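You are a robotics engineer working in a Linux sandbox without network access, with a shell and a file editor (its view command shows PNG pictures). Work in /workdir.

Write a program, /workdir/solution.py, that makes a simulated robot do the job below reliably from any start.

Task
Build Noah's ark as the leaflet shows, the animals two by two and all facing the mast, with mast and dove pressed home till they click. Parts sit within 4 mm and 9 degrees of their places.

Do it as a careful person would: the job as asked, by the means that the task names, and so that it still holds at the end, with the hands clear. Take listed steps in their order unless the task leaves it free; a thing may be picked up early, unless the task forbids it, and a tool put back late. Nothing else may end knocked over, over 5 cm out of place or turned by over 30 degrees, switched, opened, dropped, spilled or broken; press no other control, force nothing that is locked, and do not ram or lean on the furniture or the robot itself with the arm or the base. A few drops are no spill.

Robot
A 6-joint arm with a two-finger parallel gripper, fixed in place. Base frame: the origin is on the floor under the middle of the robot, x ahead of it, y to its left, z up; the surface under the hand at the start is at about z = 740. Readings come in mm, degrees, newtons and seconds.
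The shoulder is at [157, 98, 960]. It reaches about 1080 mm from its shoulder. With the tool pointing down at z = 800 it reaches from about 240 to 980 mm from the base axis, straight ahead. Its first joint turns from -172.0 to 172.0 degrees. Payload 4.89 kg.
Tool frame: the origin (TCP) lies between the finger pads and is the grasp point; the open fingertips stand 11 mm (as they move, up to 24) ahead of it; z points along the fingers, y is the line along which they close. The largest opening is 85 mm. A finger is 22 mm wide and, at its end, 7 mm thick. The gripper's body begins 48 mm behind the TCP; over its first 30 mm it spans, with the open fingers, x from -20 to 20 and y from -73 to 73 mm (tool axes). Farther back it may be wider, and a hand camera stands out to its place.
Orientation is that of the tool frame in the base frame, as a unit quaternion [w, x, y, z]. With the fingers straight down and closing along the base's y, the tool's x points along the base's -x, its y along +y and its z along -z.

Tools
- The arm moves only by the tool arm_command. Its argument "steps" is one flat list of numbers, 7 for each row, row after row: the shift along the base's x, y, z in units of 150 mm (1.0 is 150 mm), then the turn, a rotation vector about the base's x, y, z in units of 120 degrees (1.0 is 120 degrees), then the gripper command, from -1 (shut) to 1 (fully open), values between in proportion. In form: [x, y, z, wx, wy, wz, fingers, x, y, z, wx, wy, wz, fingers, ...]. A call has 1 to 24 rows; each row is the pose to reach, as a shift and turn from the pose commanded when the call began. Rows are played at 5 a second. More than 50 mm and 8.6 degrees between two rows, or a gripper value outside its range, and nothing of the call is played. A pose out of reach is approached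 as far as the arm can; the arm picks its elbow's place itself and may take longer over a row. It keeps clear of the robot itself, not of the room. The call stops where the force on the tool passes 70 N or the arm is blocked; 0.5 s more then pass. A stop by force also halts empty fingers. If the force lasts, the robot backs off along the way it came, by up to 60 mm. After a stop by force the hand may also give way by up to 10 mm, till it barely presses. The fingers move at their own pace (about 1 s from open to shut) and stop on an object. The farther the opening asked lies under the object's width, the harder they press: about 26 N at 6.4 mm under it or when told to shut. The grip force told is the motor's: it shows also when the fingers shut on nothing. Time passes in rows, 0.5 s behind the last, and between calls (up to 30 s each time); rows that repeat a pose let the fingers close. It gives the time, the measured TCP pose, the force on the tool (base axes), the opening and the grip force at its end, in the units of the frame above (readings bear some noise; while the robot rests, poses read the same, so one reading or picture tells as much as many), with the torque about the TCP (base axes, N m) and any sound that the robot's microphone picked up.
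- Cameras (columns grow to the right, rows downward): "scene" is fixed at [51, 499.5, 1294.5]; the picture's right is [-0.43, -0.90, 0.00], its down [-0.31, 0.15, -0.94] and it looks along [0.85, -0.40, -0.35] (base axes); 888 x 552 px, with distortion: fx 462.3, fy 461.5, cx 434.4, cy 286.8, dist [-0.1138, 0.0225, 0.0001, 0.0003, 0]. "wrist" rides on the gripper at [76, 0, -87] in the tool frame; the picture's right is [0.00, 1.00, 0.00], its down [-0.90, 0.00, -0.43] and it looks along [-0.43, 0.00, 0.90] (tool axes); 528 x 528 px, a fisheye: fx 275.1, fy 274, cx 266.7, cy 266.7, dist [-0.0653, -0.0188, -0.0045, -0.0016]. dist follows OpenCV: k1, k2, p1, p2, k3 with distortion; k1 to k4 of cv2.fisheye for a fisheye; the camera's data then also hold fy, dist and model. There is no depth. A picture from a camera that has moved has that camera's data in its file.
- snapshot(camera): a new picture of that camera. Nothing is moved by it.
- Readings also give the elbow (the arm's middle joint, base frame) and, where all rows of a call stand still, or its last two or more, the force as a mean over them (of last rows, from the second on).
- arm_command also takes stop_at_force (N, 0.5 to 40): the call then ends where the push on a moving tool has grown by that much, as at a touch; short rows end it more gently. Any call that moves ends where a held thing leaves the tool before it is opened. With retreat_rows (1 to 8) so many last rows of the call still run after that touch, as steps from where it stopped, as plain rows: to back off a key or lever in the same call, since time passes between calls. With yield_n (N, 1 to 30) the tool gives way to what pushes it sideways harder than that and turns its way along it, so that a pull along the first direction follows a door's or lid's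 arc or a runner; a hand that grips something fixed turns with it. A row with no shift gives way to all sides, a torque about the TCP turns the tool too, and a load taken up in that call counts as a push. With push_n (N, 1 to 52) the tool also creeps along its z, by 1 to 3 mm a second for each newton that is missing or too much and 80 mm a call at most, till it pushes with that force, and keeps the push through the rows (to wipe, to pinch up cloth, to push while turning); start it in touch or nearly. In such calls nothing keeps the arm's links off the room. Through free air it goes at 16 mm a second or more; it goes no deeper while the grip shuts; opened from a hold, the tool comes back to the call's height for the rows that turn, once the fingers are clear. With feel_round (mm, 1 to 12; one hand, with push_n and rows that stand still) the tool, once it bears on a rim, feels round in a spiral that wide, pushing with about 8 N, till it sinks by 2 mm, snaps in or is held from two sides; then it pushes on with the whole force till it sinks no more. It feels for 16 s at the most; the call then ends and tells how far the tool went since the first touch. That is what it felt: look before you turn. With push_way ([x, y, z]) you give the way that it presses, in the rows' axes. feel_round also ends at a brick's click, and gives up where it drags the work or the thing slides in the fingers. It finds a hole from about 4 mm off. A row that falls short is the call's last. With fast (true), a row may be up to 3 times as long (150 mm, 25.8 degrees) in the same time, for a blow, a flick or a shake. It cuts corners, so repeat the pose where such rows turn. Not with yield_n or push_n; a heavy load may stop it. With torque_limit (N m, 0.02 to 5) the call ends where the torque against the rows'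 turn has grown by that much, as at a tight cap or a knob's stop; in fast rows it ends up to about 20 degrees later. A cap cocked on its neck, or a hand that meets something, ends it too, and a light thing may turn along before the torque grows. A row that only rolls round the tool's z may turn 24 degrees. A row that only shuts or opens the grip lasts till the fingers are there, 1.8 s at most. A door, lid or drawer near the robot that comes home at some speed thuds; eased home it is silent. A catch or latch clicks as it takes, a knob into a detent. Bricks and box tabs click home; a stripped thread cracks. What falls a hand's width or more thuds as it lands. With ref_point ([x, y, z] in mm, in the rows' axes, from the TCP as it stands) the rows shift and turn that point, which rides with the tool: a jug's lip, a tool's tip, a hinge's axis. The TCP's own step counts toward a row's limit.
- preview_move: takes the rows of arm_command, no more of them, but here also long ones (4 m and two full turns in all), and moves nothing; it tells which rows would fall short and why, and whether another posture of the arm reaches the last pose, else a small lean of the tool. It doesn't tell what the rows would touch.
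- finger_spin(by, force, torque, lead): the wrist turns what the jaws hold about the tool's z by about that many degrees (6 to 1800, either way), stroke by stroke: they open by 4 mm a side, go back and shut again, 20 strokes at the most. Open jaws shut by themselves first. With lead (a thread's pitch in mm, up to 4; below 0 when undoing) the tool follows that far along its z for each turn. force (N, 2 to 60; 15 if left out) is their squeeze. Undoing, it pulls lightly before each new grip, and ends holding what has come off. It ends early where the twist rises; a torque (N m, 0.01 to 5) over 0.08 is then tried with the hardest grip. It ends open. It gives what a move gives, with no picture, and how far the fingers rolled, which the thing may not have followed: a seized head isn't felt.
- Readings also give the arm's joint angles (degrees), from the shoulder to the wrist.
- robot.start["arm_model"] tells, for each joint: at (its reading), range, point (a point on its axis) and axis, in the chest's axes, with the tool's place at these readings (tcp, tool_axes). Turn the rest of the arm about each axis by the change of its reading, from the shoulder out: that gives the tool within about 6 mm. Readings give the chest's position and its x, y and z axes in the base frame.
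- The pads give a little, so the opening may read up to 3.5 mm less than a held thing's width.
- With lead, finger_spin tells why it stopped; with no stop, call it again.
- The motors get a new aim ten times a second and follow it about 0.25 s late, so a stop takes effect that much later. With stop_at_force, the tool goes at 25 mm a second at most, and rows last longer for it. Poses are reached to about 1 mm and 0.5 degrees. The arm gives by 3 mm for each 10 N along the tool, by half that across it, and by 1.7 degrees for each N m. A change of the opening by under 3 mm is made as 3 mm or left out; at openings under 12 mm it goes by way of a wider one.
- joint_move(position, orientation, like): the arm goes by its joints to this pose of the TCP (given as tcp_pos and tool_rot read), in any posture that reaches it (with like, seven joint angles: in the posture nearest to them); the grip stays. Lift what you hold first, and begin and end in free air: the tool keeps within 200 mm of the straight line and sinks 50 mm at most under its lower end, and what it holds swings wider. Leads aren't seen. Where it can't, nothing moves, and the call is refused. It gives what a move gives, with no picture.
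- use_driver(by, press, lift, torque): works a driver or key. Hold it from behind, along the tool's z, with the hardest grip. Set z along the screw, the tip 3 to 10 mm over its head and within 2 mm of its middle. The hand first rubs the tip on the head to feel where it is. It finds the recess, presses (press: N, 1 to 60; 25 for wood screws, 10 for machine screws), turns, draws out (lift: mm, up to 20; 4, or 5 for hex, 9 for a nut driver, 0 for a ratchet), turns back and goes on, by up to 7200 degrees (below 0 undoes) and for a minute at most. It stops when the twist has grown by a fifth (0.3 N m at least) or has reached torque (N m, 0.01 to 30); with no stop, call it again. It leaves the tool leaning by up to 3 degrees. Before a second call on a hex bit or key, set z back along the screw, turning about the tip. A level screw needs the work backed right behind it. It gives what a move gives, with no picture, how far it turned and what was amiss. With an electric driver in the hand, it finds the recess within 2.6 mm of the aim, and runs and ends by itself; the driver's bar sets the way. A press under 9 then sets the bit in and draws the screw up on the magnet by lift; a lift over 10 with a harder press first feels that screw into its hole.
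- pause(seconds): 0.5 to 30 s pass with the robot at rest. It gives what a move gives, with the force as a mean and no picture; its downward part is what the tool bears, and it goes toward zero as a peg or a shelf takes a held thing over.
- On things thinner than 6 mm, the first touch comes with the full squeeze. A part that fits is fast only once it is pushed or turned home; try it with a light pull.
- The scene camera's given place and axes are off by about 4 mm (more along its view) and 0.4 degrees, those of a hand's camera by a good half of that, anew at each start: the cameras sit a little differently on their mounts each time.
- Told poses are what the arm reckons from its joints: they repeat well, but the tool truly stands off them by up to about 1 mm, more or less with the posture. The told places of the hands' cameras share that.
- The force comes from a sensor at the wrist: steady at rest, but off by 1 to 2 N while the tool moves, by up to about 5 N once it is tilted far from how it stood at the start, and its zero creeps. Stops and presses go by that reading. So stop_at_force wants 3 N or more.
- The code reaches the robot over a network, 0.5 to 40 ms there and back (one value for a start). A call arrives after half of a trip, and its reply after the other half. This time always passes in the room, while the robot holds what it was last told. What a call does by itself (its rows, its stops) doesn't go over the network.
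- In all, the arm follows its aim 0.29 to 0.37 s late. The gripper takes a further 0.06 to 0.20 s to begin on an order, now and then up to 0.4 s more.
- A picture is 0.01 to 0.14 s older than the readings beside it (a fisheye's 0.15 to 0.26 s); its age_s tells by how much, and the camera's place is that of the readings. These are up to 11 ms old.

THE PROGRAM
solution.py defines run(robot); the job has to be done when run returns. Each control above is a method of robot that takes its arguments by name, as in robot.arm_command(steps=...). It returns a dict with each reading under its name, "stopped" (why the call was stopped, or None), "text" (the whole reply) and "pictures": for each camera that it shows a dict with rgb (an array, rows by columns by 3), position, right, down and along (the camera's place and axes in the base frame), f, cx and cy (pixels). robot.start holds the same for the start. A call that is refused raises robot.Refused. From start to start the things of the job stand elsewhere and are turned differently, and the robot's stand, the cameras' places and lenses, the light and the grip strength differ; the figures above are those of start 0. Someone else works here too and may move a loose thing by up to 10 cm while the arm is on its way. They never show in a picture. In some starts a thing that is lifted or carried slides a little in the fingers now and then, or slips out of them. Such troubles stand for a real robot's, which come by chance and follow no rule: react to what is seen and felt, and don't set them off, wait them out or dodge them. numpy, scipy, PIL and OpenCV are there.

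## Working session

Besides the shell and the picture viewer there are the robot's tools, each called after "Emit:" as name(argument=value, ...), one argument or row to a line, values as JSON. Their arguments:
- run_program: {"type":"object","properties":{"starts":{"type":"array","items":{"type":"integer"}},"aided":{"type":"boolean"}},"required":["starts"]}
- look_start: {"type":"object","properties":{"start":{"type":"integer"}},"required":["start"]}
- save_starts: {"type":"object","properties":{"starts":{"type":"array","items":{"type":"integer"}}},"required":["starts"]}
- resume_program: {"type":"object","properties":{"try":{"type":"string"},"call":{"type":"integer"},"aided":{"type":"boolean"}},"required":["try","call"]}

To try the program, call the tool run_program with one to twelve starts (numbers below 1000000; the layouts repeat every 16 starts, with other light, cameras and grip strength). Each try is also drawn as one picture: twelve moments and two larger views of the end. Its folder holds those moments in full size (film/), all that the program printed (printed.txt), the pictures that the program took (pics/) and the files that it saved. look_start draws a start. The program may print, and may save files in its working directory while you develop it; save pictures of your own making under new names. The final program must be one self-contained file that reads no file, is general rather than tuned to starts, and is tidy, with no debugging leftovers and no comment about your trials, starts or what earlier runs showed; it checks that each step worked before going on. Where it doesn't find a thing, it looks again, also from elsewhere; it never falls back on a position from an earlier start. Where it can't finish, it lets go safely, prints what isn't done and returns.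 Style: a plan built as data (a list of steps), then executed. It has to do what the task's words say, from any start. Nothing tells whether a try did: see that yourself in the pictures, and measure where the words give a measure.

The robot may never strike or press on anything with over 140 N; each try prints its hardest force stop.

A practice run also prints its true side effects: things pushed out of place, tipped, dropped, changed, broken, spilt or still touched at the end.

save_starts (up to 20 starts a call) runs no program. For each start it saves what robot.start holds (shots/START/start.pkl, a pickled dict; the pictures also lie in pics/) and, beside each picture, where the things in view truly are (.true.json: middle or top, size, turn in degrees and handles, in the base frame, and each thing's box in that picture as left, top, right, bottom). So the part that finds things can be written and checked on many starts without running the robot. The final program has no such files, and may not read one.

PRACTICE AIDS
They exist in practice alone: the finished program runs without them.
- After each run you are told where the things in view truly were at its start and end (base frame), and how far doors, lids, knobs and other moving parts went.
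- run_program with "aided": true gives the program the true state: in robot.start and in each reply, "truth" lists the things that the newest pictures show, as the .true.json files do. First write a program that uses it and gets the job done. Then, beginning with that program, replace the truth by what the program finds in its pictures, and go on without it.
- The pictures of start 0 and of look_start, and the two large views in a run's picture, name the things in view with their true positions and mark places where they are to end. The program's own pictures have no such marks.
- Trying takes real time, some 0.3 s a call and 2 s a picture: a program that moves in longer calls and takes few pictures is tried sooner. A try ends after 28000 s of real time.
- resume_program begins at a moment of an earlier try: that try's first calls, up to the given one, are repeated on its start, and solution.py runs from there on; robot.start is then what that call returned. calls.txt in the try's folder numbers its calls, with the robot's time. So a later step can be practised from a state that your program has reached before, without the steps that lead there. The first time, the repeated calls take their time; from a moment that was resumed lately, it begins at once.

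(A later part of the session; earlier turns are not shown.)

```bash
cd /workdir && cat src/60_build.py; cat dev/tail.py dev/drop.py dev/build.sh
```

```text
# ---------------------------------------------------------------- the job

@dataclass(frozen=True)
class Step:
    """A part and its place."""
    part: str
    at: tuple  # where its foot goes, in the hull's axes
    yaw: float = 0.0
    on: str = "hull"  # what has to be in place before it
    rim: float = 10.0  # how much higher it stands just beside its place
    depth: float = 10.0  # how far it has to come straight down
    catches: int = 0  # how many catches have to hold afterwards

    def seats(self, hull):
        """The poses in which the part is rightly in place."""
        every = 30 if self.part in ("mast", "ring") else 180 if self.part in REVERSIBLE else 360
        return [hull @ shift(*self.at) @ turn(z=self.yaw + spin) for spin in range(0, 360, every)]


PLAN = [
    Step("gable", (36, 0, 36), yaw=90),
    Step("gable", (-36, 0, 36), yaw=90),
    Step("wall", (0, 26, 46), on="gable", rim=19, depth=42),
    Step("wall", (0, -26, 46), on="gable", rim=19, depth=42),
    Step("roof", (0, 0, 77), on="wall", rim=0),
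    Step("giraffe", (88, 27, 36)),
    Step("giraffe", (88, -27, 36)),
    Step("elephant", (-88, 27, 36)),
    Step("elephant", (-88, -27, 36)),
    Step("lion", (141, 27, 36)),
    Step("lion", (141, -27, 36)),
    Step("sheep", (-141, 27, 36)),
    Step("sheep", (-141, -27, 36)),
    Step("purple doll", (-187, 21, 36)),
    Step("blue doll", (-187, -21, 36)),
    Step("mast", (187, 0, 36), catches=1),
    Step("ring", (187, 0, 118), on="mast", rim=44, depth=44, catches=1),
    Step("dove", (187, 0, 150), on="ring", rim=12, depth=12, catches=2),
    Step("rainbow", (0, 60, 36)),
]

# Tool poses for pictures: bearings from the robot for the first look, then x, y, z, yaw and lean about the hull.
FIRST_BEARINGS = ((-25, 20, 65), (40, 0, -45, -70))
CALIBRATION = ((-140, -20, 190, 0, 0), (-100, -20, 150, 90, 0), (0, -60, 170, 90, 25), (0, -20, 170, -160, 0),
               (100, -20, 150, 90, 0), (140, -20, 190, 180, 0))
SURVEY = ((300, 0, 230, 60, 0), (450, -190, 210, 90, 0), (230, -190, 210, 90, 0), (10, -190, 210, 90, 0),
          (-210, -190, 210, 90, 0), (-430, -190, 210, 90, 0), (-280, 0, 230, 90, 0))
INSPECTION = ((0, 30, 250, 90, 0), (-150, -60, 160, 70, 15), (0, -90, 170, 90, 25), (150, -70, 210, 105, 20))
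PARKED = ((0, -170, 300, 90, 0),)
# The same about any point of the table, with x away from the robot.
AROUND = ((20, -50, 190, 100, 0), (-70, 0, 190, 0, 5), (20, 50, 190, -100, 0))
# Where a part that is caught on a rim is tried next: along and across the fingers.
PROBES = ((0, 0), (0, 0), (1.5, 0), (-1.5, 0), (0, 1.5), (0, -1.5), (3, 0), (-3, 0))
ATTEMPTS, ROUNDS = 12, 3


@dataclass
class Place:
    """A pose in a holder's axes, or on the table where there is no holder."""
    holder: Thing
    local: np.ndarray
    rim: float = 0.0
    depth: float = 0.0
    catches: int = 0

    @property
    def pose(self):
        return self.holder.pose @ self.local if self.holder else self.local


class Builder:
    """Carries out the steps."""

    def __init__(self, robot):
        self.robot, self.arm, self.eye, self.scene = robot, Arm(robot), Eye(), Scene()
        self.hull, self.done, self.lost_at = None, {}, []
        self.held = self.grasp = self.in_hand = self.came_from = None

    # ---- moving and looking

    def planner(self, part=None):
        return Planner(self.scene, self.arm.links, part or self.held)

    def travel(self, goal, opening=None):
        """Goes up, across and down to a pose."""
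        arm, boxes = self.arm, hand_boxes(min(self.arm.gap, Arm.OPEN))
        if self.held:
            corners = apply(self.in_hand, self.held.shape.corners)
            corners = np.r_[corners, corners - 6 * arm.pose[2, :3]]
            boxes = np.r_[boxes, [(corners.min(0), corners.max(0))]]
        elif opening:
            boxes = np.r_[boxes, hand_boxes(opening), hand_boxes((opening + arm.gap) / 2)]
        up, across, down = self.planner().way(arm.pose, goal, boxes)
        if opening and abs(opening - arm.gap) > 10 and apart(arm.pose, up[-1])[0] > 5:
            self.check(arm.play(up))
        else:
            across = up + up[-1:] + across
        self.check(arm.play(across + across[-1:] + down, opening))

    def check(self, stopped=None):
        """Raises if a move was stopped or the held part is gone."""
        if stopped:
            log("STOP", stopped, self.arm.gap, self.arm.reply.get("heard"))
            self.arm.rest()
        if self.held and self.arm.gap < 2.5:
            self.lose(self.held, (self.arm.pose @ self.in_hand)[:3, 3])
            raise Trouble("it is not in the fingers")
        if stopped:
            raise Trouble(stopped)

    def lose(self, thing, where=None):
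        """Forgets a thing, and notes where to look for it."""
        if thing in self.scene.things:
            log("LOST", thing.name, thing.middle if where is None else where)
            self.scene.remove(thing)
            self.lost_at.append(thing.middle if where is None else where)
        self.done = {step: part for step, part in self.done.items() if part in self.scene.things}
        if thing is self.held:
            self.held = None

    def picture(self):
        self.arm.rest()
        self.check()
        picture = self.robot.snapshot(camera="wrist")["pictures"]["wrist"]
        return self.eye.place(View(picture, self.arm.measured, min(self.arm.gap, Arm.OPEN)))

    def look(self):
        """A picture, after which the things that have left their places are forgotten."""
        view = self.picture()
        for thing in self.scene.gone(view):
            if thing not in (self.held, self.hull):
                self.lose(thing)
        return view

    def reach(self, pose):
        """Goes to a pose for a picture, or as near as the arm can; tells whether it got there."""
        inward = unit(self.arm.links.root[:2] - pose[:2, 3])
        for back, up in ((0, 0), (0, 25), (30, 0), (-30, 25), (30, 60), (70, 0), (-70, 40), (120, 40), (200, 80)):
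            goal = shift(*back * inward, up) @ pose
            if self.arm.links.joints(goal) is not None and self.planner().clear([goal], hand_boxes(Arm.OPEN), [12]):
                with suppress(Trouble):
                    self.travel(goal, None if self.held else Arm.OPEN)
                    return True
        return False

    def views_from(self, poses):
        return [self.look() for pose in poses if self.reach(pose)]

    def views_round(self, point):
        frame = shift(*point[:2], TABLE_Z) @ turn(z=np.degrees(np.arctan2(point[1], point[0])))
        return self.views_from([frame @ hand_at(row[:3], *row[3:]) for row in AROUND])

    def stations(self, table):
        hull = self.hull.pose
        front = hull if hull[:2, 1] @ hull[:2, 3] > 0 else hull @ turn(z=180)
        return [front @ hand_at(row[:3], *row[3:]) for row in table]

    # ---- finding things

    def survey(self):
        """Finds the hull, calibrates the camera on it and finds everything else."""
        scene, views = self.scene, []
        for bearings in FIRST_BEARINGS:
            views += self.views_from([turn(z=bearing) @ hand_at((560, 0, TABLE_Z + 360), 0) for bearing in bearings])
            scene.find_table(views)
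            hull = scene.find_flat("hull", views, range(0, 180, 3)) if scene.table else None
            if hull is not None:
                break
        else:
            raise Trouble("the hull is not to be seen")
        self.hull = Thing("hull", hull)
        scene.things = [self.hull]
        close = self.views_from(self.stations(CALIBRATION))
        fits = [self.eye.calibrate(close, hull @ turn(z=spin)) for spin in (0, 180)]
        self.hull.pose = hull = self.eye.calibrate(close, max(fits, key=lambda pair: pair[1])[0])[0]
        log("hull", np.array([pair[1] for pair in fits]), hull[:3, 3], yaw_of(hull), self.eye.last)
        views = [self.eye.place(view) for view in views] + close + self.views_from(self.stations(SURVEY))
        scene.find_table(views)
        scene.find_boards(views, yaw_of(hull) + (hull[:2, 1] @ hull[:2, 3] < 0) * 180)
        self.find_missing(views, False)

    def missing(self):
        return list((Counter(step.part for step in PLAN) - Counter(thing.name for thing in self.scene.things)).elements())

    def find_missing(self, views, fallen):
        for holder in STOWED:
            self.scene.find_stowed(holder, self.missing(), views)
        seats = [Thing(step.part, step.seats(self.hull.pose)[0] @ turn(x=lean))
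                 for step, lean in product(PLAN, (0, -9, 9)) if fallen and step not in self.done]
        self.scene.find_parts(self.missing(), views, fallen, seats)

    def search(self, name):
        """Looks for lost things where they were last, and all over the table if the named part is still lacking."""
        views = []
        while self.lost_at:
            point = self.lost_at.pop(0)
            if self.missing():
                views += self.views_round(point)
                self.find_missing(views, True)
        if not self.loose(name):
            self.find_missing(views + self.views_from(self.stations(SURVEY + INSPECTION)), True)
        if not self.loose(name):
            raise Hopeless("it is not to be found")

    def loose(self, name):
        return [thing for thing in self.scene.named(name) if thing not in self.done.values()]

    def refit(self, thing, views, freedom=(5, 5, 0, 0, 0, 3), enough=0.5):
        """Corrects a thing's pose by close views; tells whether they show it there."""
        freedom = (*freedom[:5], 0 if thing.name in ROUND and abs(thing.pose[2, 2]) > 0.9 else freedom[5])
        pose, share = fit(thing.name, thing.pose, views, freedom, self.scene.solids(thing), (6, 3, 2))
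        log("   refit", thing.name, (inverse(thing.pose) @ pose)[:3, 3], turn_between(np.eye(4), inverse(thing.pose) @ pose), share)
        if share > enough:
            self.scene.move(thing, pose)
        return share > enough

    def find_hull_again(self):
        scene, hull = self.scene, self.hull
        views = self.views_from([shift(z=90) @ pose for pose in self.stations(SURVEY[2:5] + INSPECTION[:1])])
        pose = scene.find_flat("hull", views, yaw_of(hull.pose) + np.arange(-45, 46, 3))
        if pose is not None:
            scene.move(hull, fit("hull", pose, views, (9, 9, 0, 0, 0, 5), reaches=(10, 6, 3, 2))[0])

    def find_face(self, doll):
        """Looks round a doll until its eyes show, and turns its pose to them; tells whether they did."""
        best, bearing = 0.0, np.degrees(np.arctan2(doll.pose[1, 3], doll.pose[0, 3]))
        for side in (0, 70, 135, -70, -135):
            frame = shift(*doll.pose[:3, 3]) @ turn(z=bearing + side)
            for view in self.views_from([frame @ hand_at((-50, 0, 75), 0, 12 * (abs(side) < 90))]):
                if doll not in self.scene.things or not self.refit(doll, [view]):
                    self.lose(doll)
                    raise Trouble("it has been moved")
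                contrast, yaw = eyes(view, doll.pose)
                log("   eyes", side, contrast, yaw_of(doll.pose) + yaw)
                if contrast > best:
                    best, doll.pose = contrast, doll.pose @ turn(z=yaw)
            if best > 0.2:
                break
        return best > 0.1

    # ---- handling a part

    def pick(self, thing, grasp):
        arm, holder, before = self.arm, thing.holder, thing.pose
        self.travel(hover(thing.name, before, before @ grasp.approach, grasp.slanting), grasp.opening)
        view = self.look()
        if thing not in self.scene.things or not self.refit(holder or thing, [view], (5, 5, 0, 0, 0, 8)):
            self.lose(thing if holder in (None, self.hull) else holder)
            raise Trouble("it is not where it was seen")
        if max(apart(before, thing.pose)) > 5:
            raise Trouble("it has been moved")
        tool, way_out = thing.pose @ grasp.approach, self.planner(thing).way_out()
        above = hover(thing.name, thing.pose, tool, grasp.slanting)
        if arm.feel(tool, 5, 5, above) and apart(arm.measured, tool)[0] > 2.5:
            log("   met", arm.force, arm.measured[:3, 3] - tool[:3, 3])
            arm.move(above, 20)
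            self.lose(thing)
            raise Trouble("the fingers met something")
        arm.grip(0)
        log("   grip", arm.gap, grasp.width, arm.force, (inverse(arm.measured) @ tool)[:3, 3])
        if arm.gap < 2.5 or abs(arm.gap - grasp.width) > 2.5 + grasp.width / 10:
            arm.grip(grasp.opening)
            arm.move(above, 20)
            self.lose(thing)
            raise Trouble("the fingers missed it")
        self.in_hand = shift(*(inverse(arm.measured) @ tool)[:3, 3] * (1, 0, 1)) @ inverse(grasp.tool)
        stowed = holder not in (None, self.hull)
        self.came_from = Place(holder, inverse(holder.pose) @ thing.pose, 17, 17) if stowed else None
        self.held, self.grasp, thing.holder = thing, grasp, None
        self.check(arm.move(way_out @ arm.pose, 8))

    def weigh_up(self, view):
        """Looks whether the part has turned in the fingers; a mere slide is left to touch."""
        name, pose, others = self.held.name, view.tool @ self.in_hand, self.scene.solids(self.held)
        frame = shift(*view.tool[:3, 3]) @ turn(z=yaw_of(view.tool))
        slid, share = max((fit(name, shift(z=-slide) @ pose, [view], (0.1, 0.3, 4, 0.2, 0.2, 0.3), others, frame=frame)
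                           for slide in (0, 6, 12)), key=lambda pair: pair[1])
        turned, better = fit(name, slid, [view], (4, 0.3, 6, 0.2, 10, 0.3), others, (10, 6, 4, 2), frame)
        change = inverse(frame) @ turned @ inverse(pose) @ frame
        log("   in hand", slid[2, 3] - pose[2, 3], share, change[:3, 3], turn_between(np.eye(4), change), better, share < min(0.7, better - 0.12))
        if share + 0.12 < better and share < 0.7 < better:
            self.in_hand = inverse(view.tool) @ turned

    def tool_for(self, pose, above=0.0):
        return shift(z=above) @ pose @ inverse(self.in_hand)

    def height_over(self, place):
        return (self.arm.measured @ self.in_hand)[2, 3] - place.pose[2, 3]

    def put(self, place):
        """Puts the held part in a place and lets go of it; a catch that lets go at that is pressed home again."""
        arm, thing = self.arm, self.held
        self.line_up(place)
        for _ in range(5):
            self.lower(place)
            arm.grip(arm.gap + RELEASE_ROOM)
            arm.rest()
            if arm.catches >= place.catches:
                break
            arm.grip(0)
        else:
            arm.grip(arm.gap + RELEASE_ROOM)
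        self.held, thing.pose, thing.holder = None, place.pose, place.holder
        if not place.holder:
            self.check(arm.move(arm.pose @ shift(z=-15), 8))
        self.check(arm.move(hover(thing.name, thing.pose, arm.pose), 15))

    def line_up(self, place):
        """Brings the held part over a place, and looks at both."""
        for _ in range(3):
            self.travel(self.tool_for(place.pose, place.depth + 25))
            view = self.look()
            self.weigh_up(view)
            if not place.holder or self.refit(place.holder, [view], enough=0.6):
                return
            self.find_hull_again()
        raise Trouble("its place is not to be seen")

    def lower(self, place):
        """Lowers the held part until it is home, feeling for the way in."""
        arm = self.arm
        if not place.holder:
            arm.feel(self.tool_for(place.pose, -0.5), step=1.8)
            return self.check()
        for x, y in PROBES:
            aim = shift(*unit(arm.pose[:2, 0]) * x + arm.pose[:2, 1] * y) @ self.tool_for(place.pose, -4)
            touched = arm.feel(aim)
            log("   feel", x, y, touched, arm.force, (inverse(place.pose) @ arm.measured @ self.in_hand)[:3, 3])
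            self.check()
            before = np.inf
            while 2 < self.height_over(place) < before - 1:
                before = self.height_over(place)
                arm.press(8)
                log("   ease", arm.force, (inverse(place.pose) @ arm.measured @ self.in_hand)[:3, 3], turn_between(aim, arm.measured))
                self.check()
            if self.height_over(place) > max(4, place.rim / 2.5) + place.catches:
                self.sound(place)
                self.line_up(place)
                continue
            for force in (26, 34):
                if arm.catches < place.catches:
                    arm.press(force)
                    self.check()
            if arm.catches >= place.catches:
                return
            self.check(arm.move(shift(z=5) @ arm.pose))
        self.check(arm.move(self.tool_for(place.pose, place.depth + 25), 10))
        raise Trouble("it does not go home")

    def sound(self, place):
        """Measures how far the part has slid down in the fingers by standing it on the rim beside its place."""
        arm = self.arm
        above = shift(z=place.rim + 4) @ arm.measured
        beside = shift(*6.5 * place.pose[:3, 0]) @ above
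        self.check(arm.play(arm.line(above, 8) + [above] * 2 + arm.line(beside, 4, above)))
        if arm.feel(shift(z=-place.rim - 12) @ beside):
            slide = self.height_over(place) - place.rim
            log("   sounded", slide)
            self.in_hand = shift(*-slide * arm.pose[2, :3]) @ self.in_hand
        self.check(arm.move(shift(z=10) @ arm.pose, 8))

    def let_go(self):
        """Puts the held part back where it was stowed, or down on a free spot."""
        if self.came_from:
            with suppress(Trouble):
                self.put(self.came_from)
        if self.held:
            planner = self.planner()
            for spot in planner.free_spots(rest_near(self.held.name, self.arm.pose @ self.in_hand)):
                if self.held and planner.access(spot, inverse(self.in_hand), self.grasp.opening) < np.inf:
                    with suppress(Trouble):
                        self.put(Place(None, spot))

    # ---- the steps

    def in_place(self, step, thing, views):
        """Whether some views show a part in the step's place; it takes more than one to tell its height."""
        seen = self.refit(thing, views, (1, 1, 3 * (len(views) > 1), 1, 1, 1.5), 0.45)
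        x, y, z = apply(inverse(self.hull.pose), thing.pose[:3, 3]) - step.at
        angle = min(apart(seat, thing.pose)[1] for seat in step.seats(self.hull.pose))
        log("   placed", thing.name, np.array([x, y, z]), angle)
        return seen and np.hypot(x, y) < 3.5 and z < 5 and (tilt_of(thing.pose) if thing.name in ROUND else angle) < 7

    def choose(self, step):
        """The next move toward a step: its part to its place, or that part or a neighbour to a free spot."""
        parts, seats = self.loose(step.part), step.seats(self.hull.pose)
        for thing in sorted(parts, key=lambda part: -tilt_of(part.pose) // 20):
            goals = seats
            if "doll" in thing.name and not thing.faced and tilt_of(thing.pose) < 10:
                thing.faced = self.find_face(thing) or thing.turned
                thing.turned = True
                goals = seats if thing.faced else [thing.pose @ turn(z=spin) for spin in (180, 130, -130, 90, -90)]
            move = self.planner(thing).next_move(goals)
            if move and any(move.pose is seat for seat in seats):
                seat = inverse(self.hull.pose) @ move.pose
                return thing, move.grasp, Place(self.hull, seat, step.rim, step.depth, step.catches)
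            if move:
                return thing, move.grasp, Place(None, move.pose)
        return self.make_room(parts[0])

    def make_room(self, part):
        """A move that takes away a neighbour which keeps the hand from a part."""
        gaps = {thing: np.linalg.norm(thing.middle - part.middle) for thing in self.scene.things
                if thing.name in GRIPS and not thing.holder and thing is not part}
        for thing in sorted(gaps, key=gaps.get):
            move = gaps[thing] < 140 and self.planner(thing).move_away(part.middle)
            if move:
                return thing, move.grasp, Place(None, move.pose)
        raise Hopeless("there is no way to grasp it")

    def advance(self, step):
        """Makes one move toward a step, and counts the step as done once its part is seen in place."""
        self.search(step.part)
        thing, grasp, place = self.choose(step)
        log(thing.name, "t", self.arm.reply["t"], "grasp", grasp.tool[:3, 3], grasp.width, grasp.cost, place.pose[:3, 3], place.pose[2, :3], bool(place.holder))
        self.pick(thing, grasp)
        self.put(place)
        if place.holder:
            if not self.in_place(step, thing, [self.look()]):
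                thing.pose = place.pose
                if not self.in_place(step, thing, self.views_round(thing.middle)):
                    self.lose(thing)
                    raise Trouble("it does not sit right")
            self.done[step] = thing

    def carry_out(self, step):
        for _ in range(ATTEMPTS):
            if step in self.done or any(other.part == step.on and other not in self.done for other in PLAN):
                return
            try:
                self.advance(step)
            except Trouble as trouble:
                print(f"{step.part}: {trouble}")
                if self.held:
                    self.let_go()
                if isinstance(trouble, Hopeless):
                    return

    def inspect(self):
        """Looks the ark over; steps whose parts are not in place, or not held fast, count as undone again."""
        views = self.views_from(self.stations(INSPECTION))
        self.refit(self.hull, views)
        for step, thing in list(self.done.items()):
            if not self.in_place(step, thing, self.scene.best_views(views, thing.middle)):
                print(f"{step.part}: it is out of place")
                self.lose(thing)
        for step in [step for step in PLAN if step in self.done and step.catches > self.arm.catches][-1:]:
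            print(f"{step.part}: a catch has let go")
            del self.done[step]


def run(robot):
    builder = Builder(robot)
    try:
        builder.survey()
        for _ in range(ROUNDS):
            for step in PLAN:
                builder.carry_out(step)
            builder.inspect()
            if len(builder.done) == len(PLAN):
                break
        builder.reach(*builder.stations(PARKED))
    except Trouble as trouble:
        print(f"Stopped: {trouble}")
    undone = [step.part for step in PLAN if step not in builder.done]
    print("Not in place: " + ", ".join(undone) if undone else "The ark is built.")


import pickle, traceback, builtins
_picture, _run, _N, _F = Builder.picture, run, [0], []
def _out(*items, end="\n"):
    if not _F: _F.append(open("log.txt", "w"))
    builtins.print(*items, end=end, file=_F[0], flush=True)
def log(*items):
    _out(*(np.round(np.float64(i), 2).tolist() if isinstance(i, (np.ndarray, float, np.floating)) else i for i in items))
def print(*items):
    _out("!!", *items); builtins.print(*items)
def _pic(self):
    v = _picture(self)
    pickle.dump(dict(rgb=v.rgb, lens=v.lens.__dict__, told=v.told, reading=v.reading, tool=v.tool, pose=v.pose, gap=v.gap, truth=self.arm.reply.get("truth"),
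                     things=[(t.name, t.pose) for t in self.scene.things], holders=[self.scene.things.index(t.holder) if t.holder in self.scene.things else -1 for t in self.scene.things],
                     table=self.scene.table and self.scene.table.corners, held=self.held and (self.held.name, self.in_hand), t=self.arm.reply["t"],
                     eye=dict(self.eye.__dict__)), open(f"v{_N[0]:03d}.pkl", "wb"))
    _out(f"#{_N[0]}", end=" "); _N[0] += 1
    return v
Builder.picture = _pic


import random
ROUNDS = 1
DROP = dict(p=0.4, only=None)
_line_up, _R, _DROPPED = Builder.line_up, [], set()
def _lu(self, place):
    if not _R: _R.append(random.Random(int(self.hull.pose[0, 3] * 1000)))
    R, robot, key = _R[0], self.arm.robot, tuple(place.local[:3, 3].round())
    if place.holder is not self.hull or key in _DROPPED: return _line_up(self, place)
    _DROPPED.add(key)
    if R.random() > (DROP["only"].get(self.held.name, DROP["p"]) if DROP["only"] else DROP["p"]): return _line_up(self, place)
    play, arm = self.arm.play, self.arm
    def bad(poses, opening=None, **kw):
        del arm.play
        k = R.randrange(max(1, len(poses)))
        first = max(0, k - 12)
        if first: play(poses[:first])
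        rows = (poses + poses[-1:] * 5)[first:k + 4]; o = arm.pose
        steps = [[*(p[:3, 3] - o[:3, 3]) / 150, *turn_between(o, p) / 120, -1 if i + first < k else 2 * (arm.gap + 5) / 85 - 1] for i, p in enumerate(rows)]
        arm.note(robot.arm_command(steps=np.ravel(steps).tolist())); arm._follow(rows[-1])
        log("DROPPED", self.held.name, k, len(poses))
        play(arm.line(shift(z=30) @ arm.pose), arm.gap + 3); arm.grip(0)
        if arm.gap > 2.5: return "still held"
    arm.play = bad
    return _line_up(self, place)
Builder.line_up = _lu
def print(*items):
    _out("!!", *items)
    if items[0][0].isupper(): builtins.print(*items)
cd /workdir && cat src/*.py "$@" > solution.py && python -c "exec(open('solution.py').read())" && wc -l solution.py
```

```bash
cd /workdir && cp -r src dev/src_014 && sh dev/build.sh dev/tail.py && cat dev/lib.py dev/t20.py dev/t21.py dev/dr.py dev/sh.sh dev/ed.py; ls runs | tail -5; df -h . | tail -1
```

```text
1929 solution.py
import pickle,sys,time,glob
for f in sorted(glob.glob('/workdir/src/*.py')): exec(compile(open(f).read(),f,'exec'))
np.set_printoptions(precision=2,suppress=True,linewidth=170)
def mkview(p):
    t=shift(*p['tcp']); t[:3,:3]=Rotation.from_quat(p['rot'],scalar_first=True).as_matrix(); return View(p,t,p.get('gap',85))
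def overlay(v,items,centre=None,half=60,k=4,others=()):
    c=(v.project(apply(items[0][1],shape_of(items[0][0]).middle)) if centre is None else np.array(centre)).astype(int).clip(half,528-half)
    im=cv2.resize(v.rgb[c[1]-half:c[1]+half,c[0]-half:c[0]+half,::-1],None,fx=k,fy=k,interpolation=cv2.INTER_CUBIC)
    for n,p in items:
        at,px,nn,o=seen_edges(v,shape_of(n),p,others)
        for q,oo in zip(px,o): cv2.circle(im,tuple(((q-c+half+.5)*k).astype(int)),1,(0,0,255) if oo else (255,0,255),-1)
    return im[::-1,::-1].copy()
def sheet(ims,cols,f='v/a.jpg'):
    ims=list(ims)
    while len(ims)%cols: ims.append(ims[0]*0)
    cv2.imwrite('/workdir/'+f,np.vstack([np.hstack(ims[i:i+cols]) for i in range(0,len(ims),cols)]))
TN={'ark hull':'hull','cabin gable':'gable','cabin wall':'wall','cabin roof':'roof','blue peg doll':'blue doll','purple peg doll':'purple doll'}
def truepose(t):
    n=TN.get(t['name'],t['name'].split()[-1]); return n,shift(*t['centre'][:2],t['foot_top_z'][0])@turn(z=t['yaw'])@shift(-shape_of(n).middle[0])
def sub(f,a,b):
    f='/workdir/src/'+f; s=open(f).read(); assert s.count(a)==1,(f,a,s.count(a)); open(f,'w').write(s.replace(a,b))
COL=dict(table=(200,160,120),pale=(255,255,255),wood=(90,160,210),floor=(150,150,200),orange=(0,100,255),yellow=(0,255,255),blue=(255,0,0),purple=(200,0,150),red=(0,0,255),teal=(160,160,0),green=(0,160,0),black=(40,40,40)); COL['lit wood']=(130,200,240)
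def paintim(v): return np.uint8(sum(v.paints[n][...,None]/255.*np.array(c) for n,c in COL.items() if n in v.paints))[::-1,::-1]
def rv(run,i):
    d=pickle.load(open(f'/workdir/runs/{run}/v{i:03d}.pkl','rb')); v=View.__new__(View); v.lens=Lens.__new__(Lens); v.lens.__dict__.update(d['lens'])
    for k in ('rgb','told','reading','tool','pose','gap'): setattr(v,k,d[k])
    v.hand=hand_shape(round(v.gap)); v.d=d; return v
def loadscene(s):
    th,tc=pickle.load(open(f'/workdir/dev/scene{s}.pkl','rb')); return mkscene(th,tc)
def mkscene(th,tc):
    sc=Scene(); sc.things=[Thing(n,p) for n,p in th]; sc.table=Shape(prism(cv2.convexHull(np.float32(tc[:,:2]))[:,0],2,720,740),spacing=60); return sc
K=Kinematics(pickle.load(open('/workdir/shots/0/start.pkl','rb')))
def load(run,i):
    d=rv(run,i).d; sc=mkscene(d['things'],d['table'])
    for t,h in zip(sc.things,d['holders']): t.holder=sc.things[h] if h>=0 else None
    return sc
def plan_map(sc,pts=(),f='v/a.jpg',ret=False):
    im=np.full((800,1000,3),255,np.uint8); P=lambda p:np.int32(np.c_[500-p[:,1]*.6,800-p[:,0]*.6])
    cv2.polylines(im,[cv2.convexHull(P(sc.table.corners))],True,(0,0,0))
    for t in sc.things:
        c=P(apply(t.pose,t.shape.corners)); cv2.polylines(im,[cv2.convexHull(c)],True,(255,0,0)); cv2.putText(im,t.name[:4],tuple(c.mean(0).astype(int).tolist()),0,.35,(0,0,0))
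    for p in pts: cv2.circle(im,tuple(P(np.array([p]))[0].tolist()),4,(0,0,255),-1)
    if ret: return im
    cv2.imwrite('/workdir/'+f,im)
# plan chains offline: run view name
exec(open('/workdir/dev/lib.py').read())
def chainplan(run,i,name,k=None):
    sc=load(run,i); hull=sc.things[0]
    for th in [t for t in sc.named(name) if t.holder is not hull]:
        st=[s for s in PLAN if s.part==name][sum(t.holder is hull for t in sc.named(name))]; seats=st.seats(hull.pose); out=[]; p0=th.pose
        for n in range(7):
            t=time.time(); m=Planner(sc,K,th).next_move(seats)
            out.append(f"({time.time()-t:.1f}s "+(f"w{m.grasp.width} c{m.grasp.cost:.0f}/{m.cost:.0f} {m.pose[:2,3].round()} up{m.pose[2,:3].round()})" if m else "NONE)"))
            if not m or any(m.pose is s for s in seats): break
            th.pose,th.holder=m.pose,None
        print(run,name,p0[:3,3].round(),p0[2,:3].round(1),*out); th.pose=p0
if __name__=='__main__':
    a=sys.argv[1:]
    cases=[(a[i],int(a[i+1]),a[i+2].replace('_',' ')) for i in range(0,len(a),3)] or [('012_start17',54,'roof'),('012_start17',59,'giraffe'),('012_start17',145,'sheep'),('012_start17',156,'purple doll'),('012_start19',72,'giraffe'),('012_start19',141,'purple doll'),('012_start16',166,'rainbow'),('012_start18',24,'wall'),('012_start17',43,'wall'),('012_start17',29,'gable')]
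    for c in cases: chainplan(*c)
# offline fallen find: python dev/t21.py run firstview name ...
exec(open('/workdir/dev/lib.py').read())
a=sys.argv[1:]; ims=[]
for run,i,name in [(a[i],int(a[i+1]),a[i+2].replace('_',' ')) for i in range(0,len(a),3)]:
    vs=[rv(run,i+k) for k in range(3)]; sc=load(run,i+2); n=len(sc.things); t=time.time()
    st=[s for s in PLAN if s.part==name]
    sc.find_parts([name],vs,True,[Thing(name,s.seats(sc.things[0].pose)[0]) for s in st[sum(t.holder is sc.things[0] for t in sc.named(name)):]])
    tr=[x for x in rv(run,i+2).d['truth'] or [] if TN.get(x['name'],x['name'].split()[-1])==name]
    print(run,name,round(time.time()-t,1),'s truth',[x['centre'] for x in tr])
    for v in vs:
        it=[(t.name,t.pose) for t in sc.things[n:]]
        ims.append(cv2.resize(overlay(v,it,half=100,k=2) if it else overlay(v,[],centre=(264,264),half=264,k=1),(400,400)))
sheet(ims,3)
# per-episode digest of a run's logs: only episodes with troubles; successful recoveries are one line
import sys,glob,re
def short(l):
    l=re.sub(r'(-?\d+\.\d+)',lambda m:(str(round(float(m[1]))) if abs(float(m[1]))>=3 else ('%.2g'%(float(m[1])+0.0))),l)
    l=l.replace(', ',',').replace('-0,','0,').replace('-0]','0]')
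    m=re.match(r'(.*) t \S+ grasp \S+ (\S+) (\S+) (\S+) (\S+) (True|False)',l)
    if m: l=f"{m[1].split('#')[0]}:w{m[2]}c{m[3]}->"+('SEAT' if m[6]=='True' else m[4]+m[5])
    l=re.sub(r'(#\d+ )(#\d+ )+',r'\1.. ',l)
    return ' '.join(l.split())
good=bad=0
for f in sorted(glob.glob(f'/workdir/runs/{sys.argv[1]}*/log.txt')):
    print('==',f.split('/')[-2]); ep=[]; ok=[]
    L=open(f).read().split('\n'); L=L[next((i for i,l in enumerate(L) if ' t ' in l),0):]
    def flush(done):
        global good,bad
        tr=[l for l in ep if '!!' in l]
        if tr and done and len(tr)==1 and len(sys.argv)<3: ok.append(tr[0].split('!! ')[1].split(':')[0]+('' if any('DROPPED' in l for l in ep) else '*')); good+=1
        elif tr:
            good+=done; bad+=not done
            out=[]
            for l in ep:
                v=re.match(r'(#\d+ )+',l); b=l[v.end():] if v else l
                if re.match(r'   (grip|feel|refit|pushed|ease|eyes|heard|in hand)|  stowed|flat|DROPPED',b) or 'not in the fingers' in b:
                    if v: out.append(short(v[0]))
                else: out.append(short(l))
            print('OK ' if done else 'FAIL ',' | '.join(out)[:1500])
        ep.clear()
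    for l in L:
        ep.append(l)
        if 'no way to grasp' in l or 'not to be found' in l or 'Not in place' in l and len([x for x in ep if '!!' in x])>1: flush(False)
        elif re.match(r'.*placed',l):
            nxt=L[L.index(l)+1]
            if not re.match(r'(#\d+ ){2}(?!.*refit hull)|.*out of place|LOST',nxt): flush(True)
    print('recovered:',*ok)
print(good,bad)
# short log: sh dev/sh.sh 012_start16
cut -c1-150 /workdir/runs/$1/log.txt | sed -n '/ t [0-9]/,$p' | grep -vE "^   (grip|feel|refit|pushed|ease|eyes|heard)|in hand|^(#[0-9]+ )+ +(refit|stowed)|^  stowed|placed .* [0-2]\.[0-9]+$|True$" | sed 's/-0\.0/0/g; s/\.0,/,/g; s/\.0\]/]/g'
import glob
def sub(a,b):
    hits=[f for f in glob.glob('/workdir/src/*.py') if a in open(f).read()]
    assert len(hits)==1,(hits,a); s=open(hits[0]).read(); assert s.count(a)==1,(a,s.count(a)); open(hits[0],'w').write(s.replace(a,b))
013_start19
013_start20
013_start21
013_start22
014_start17
/dev/vda        252G  5.4G   76G   7% /
```

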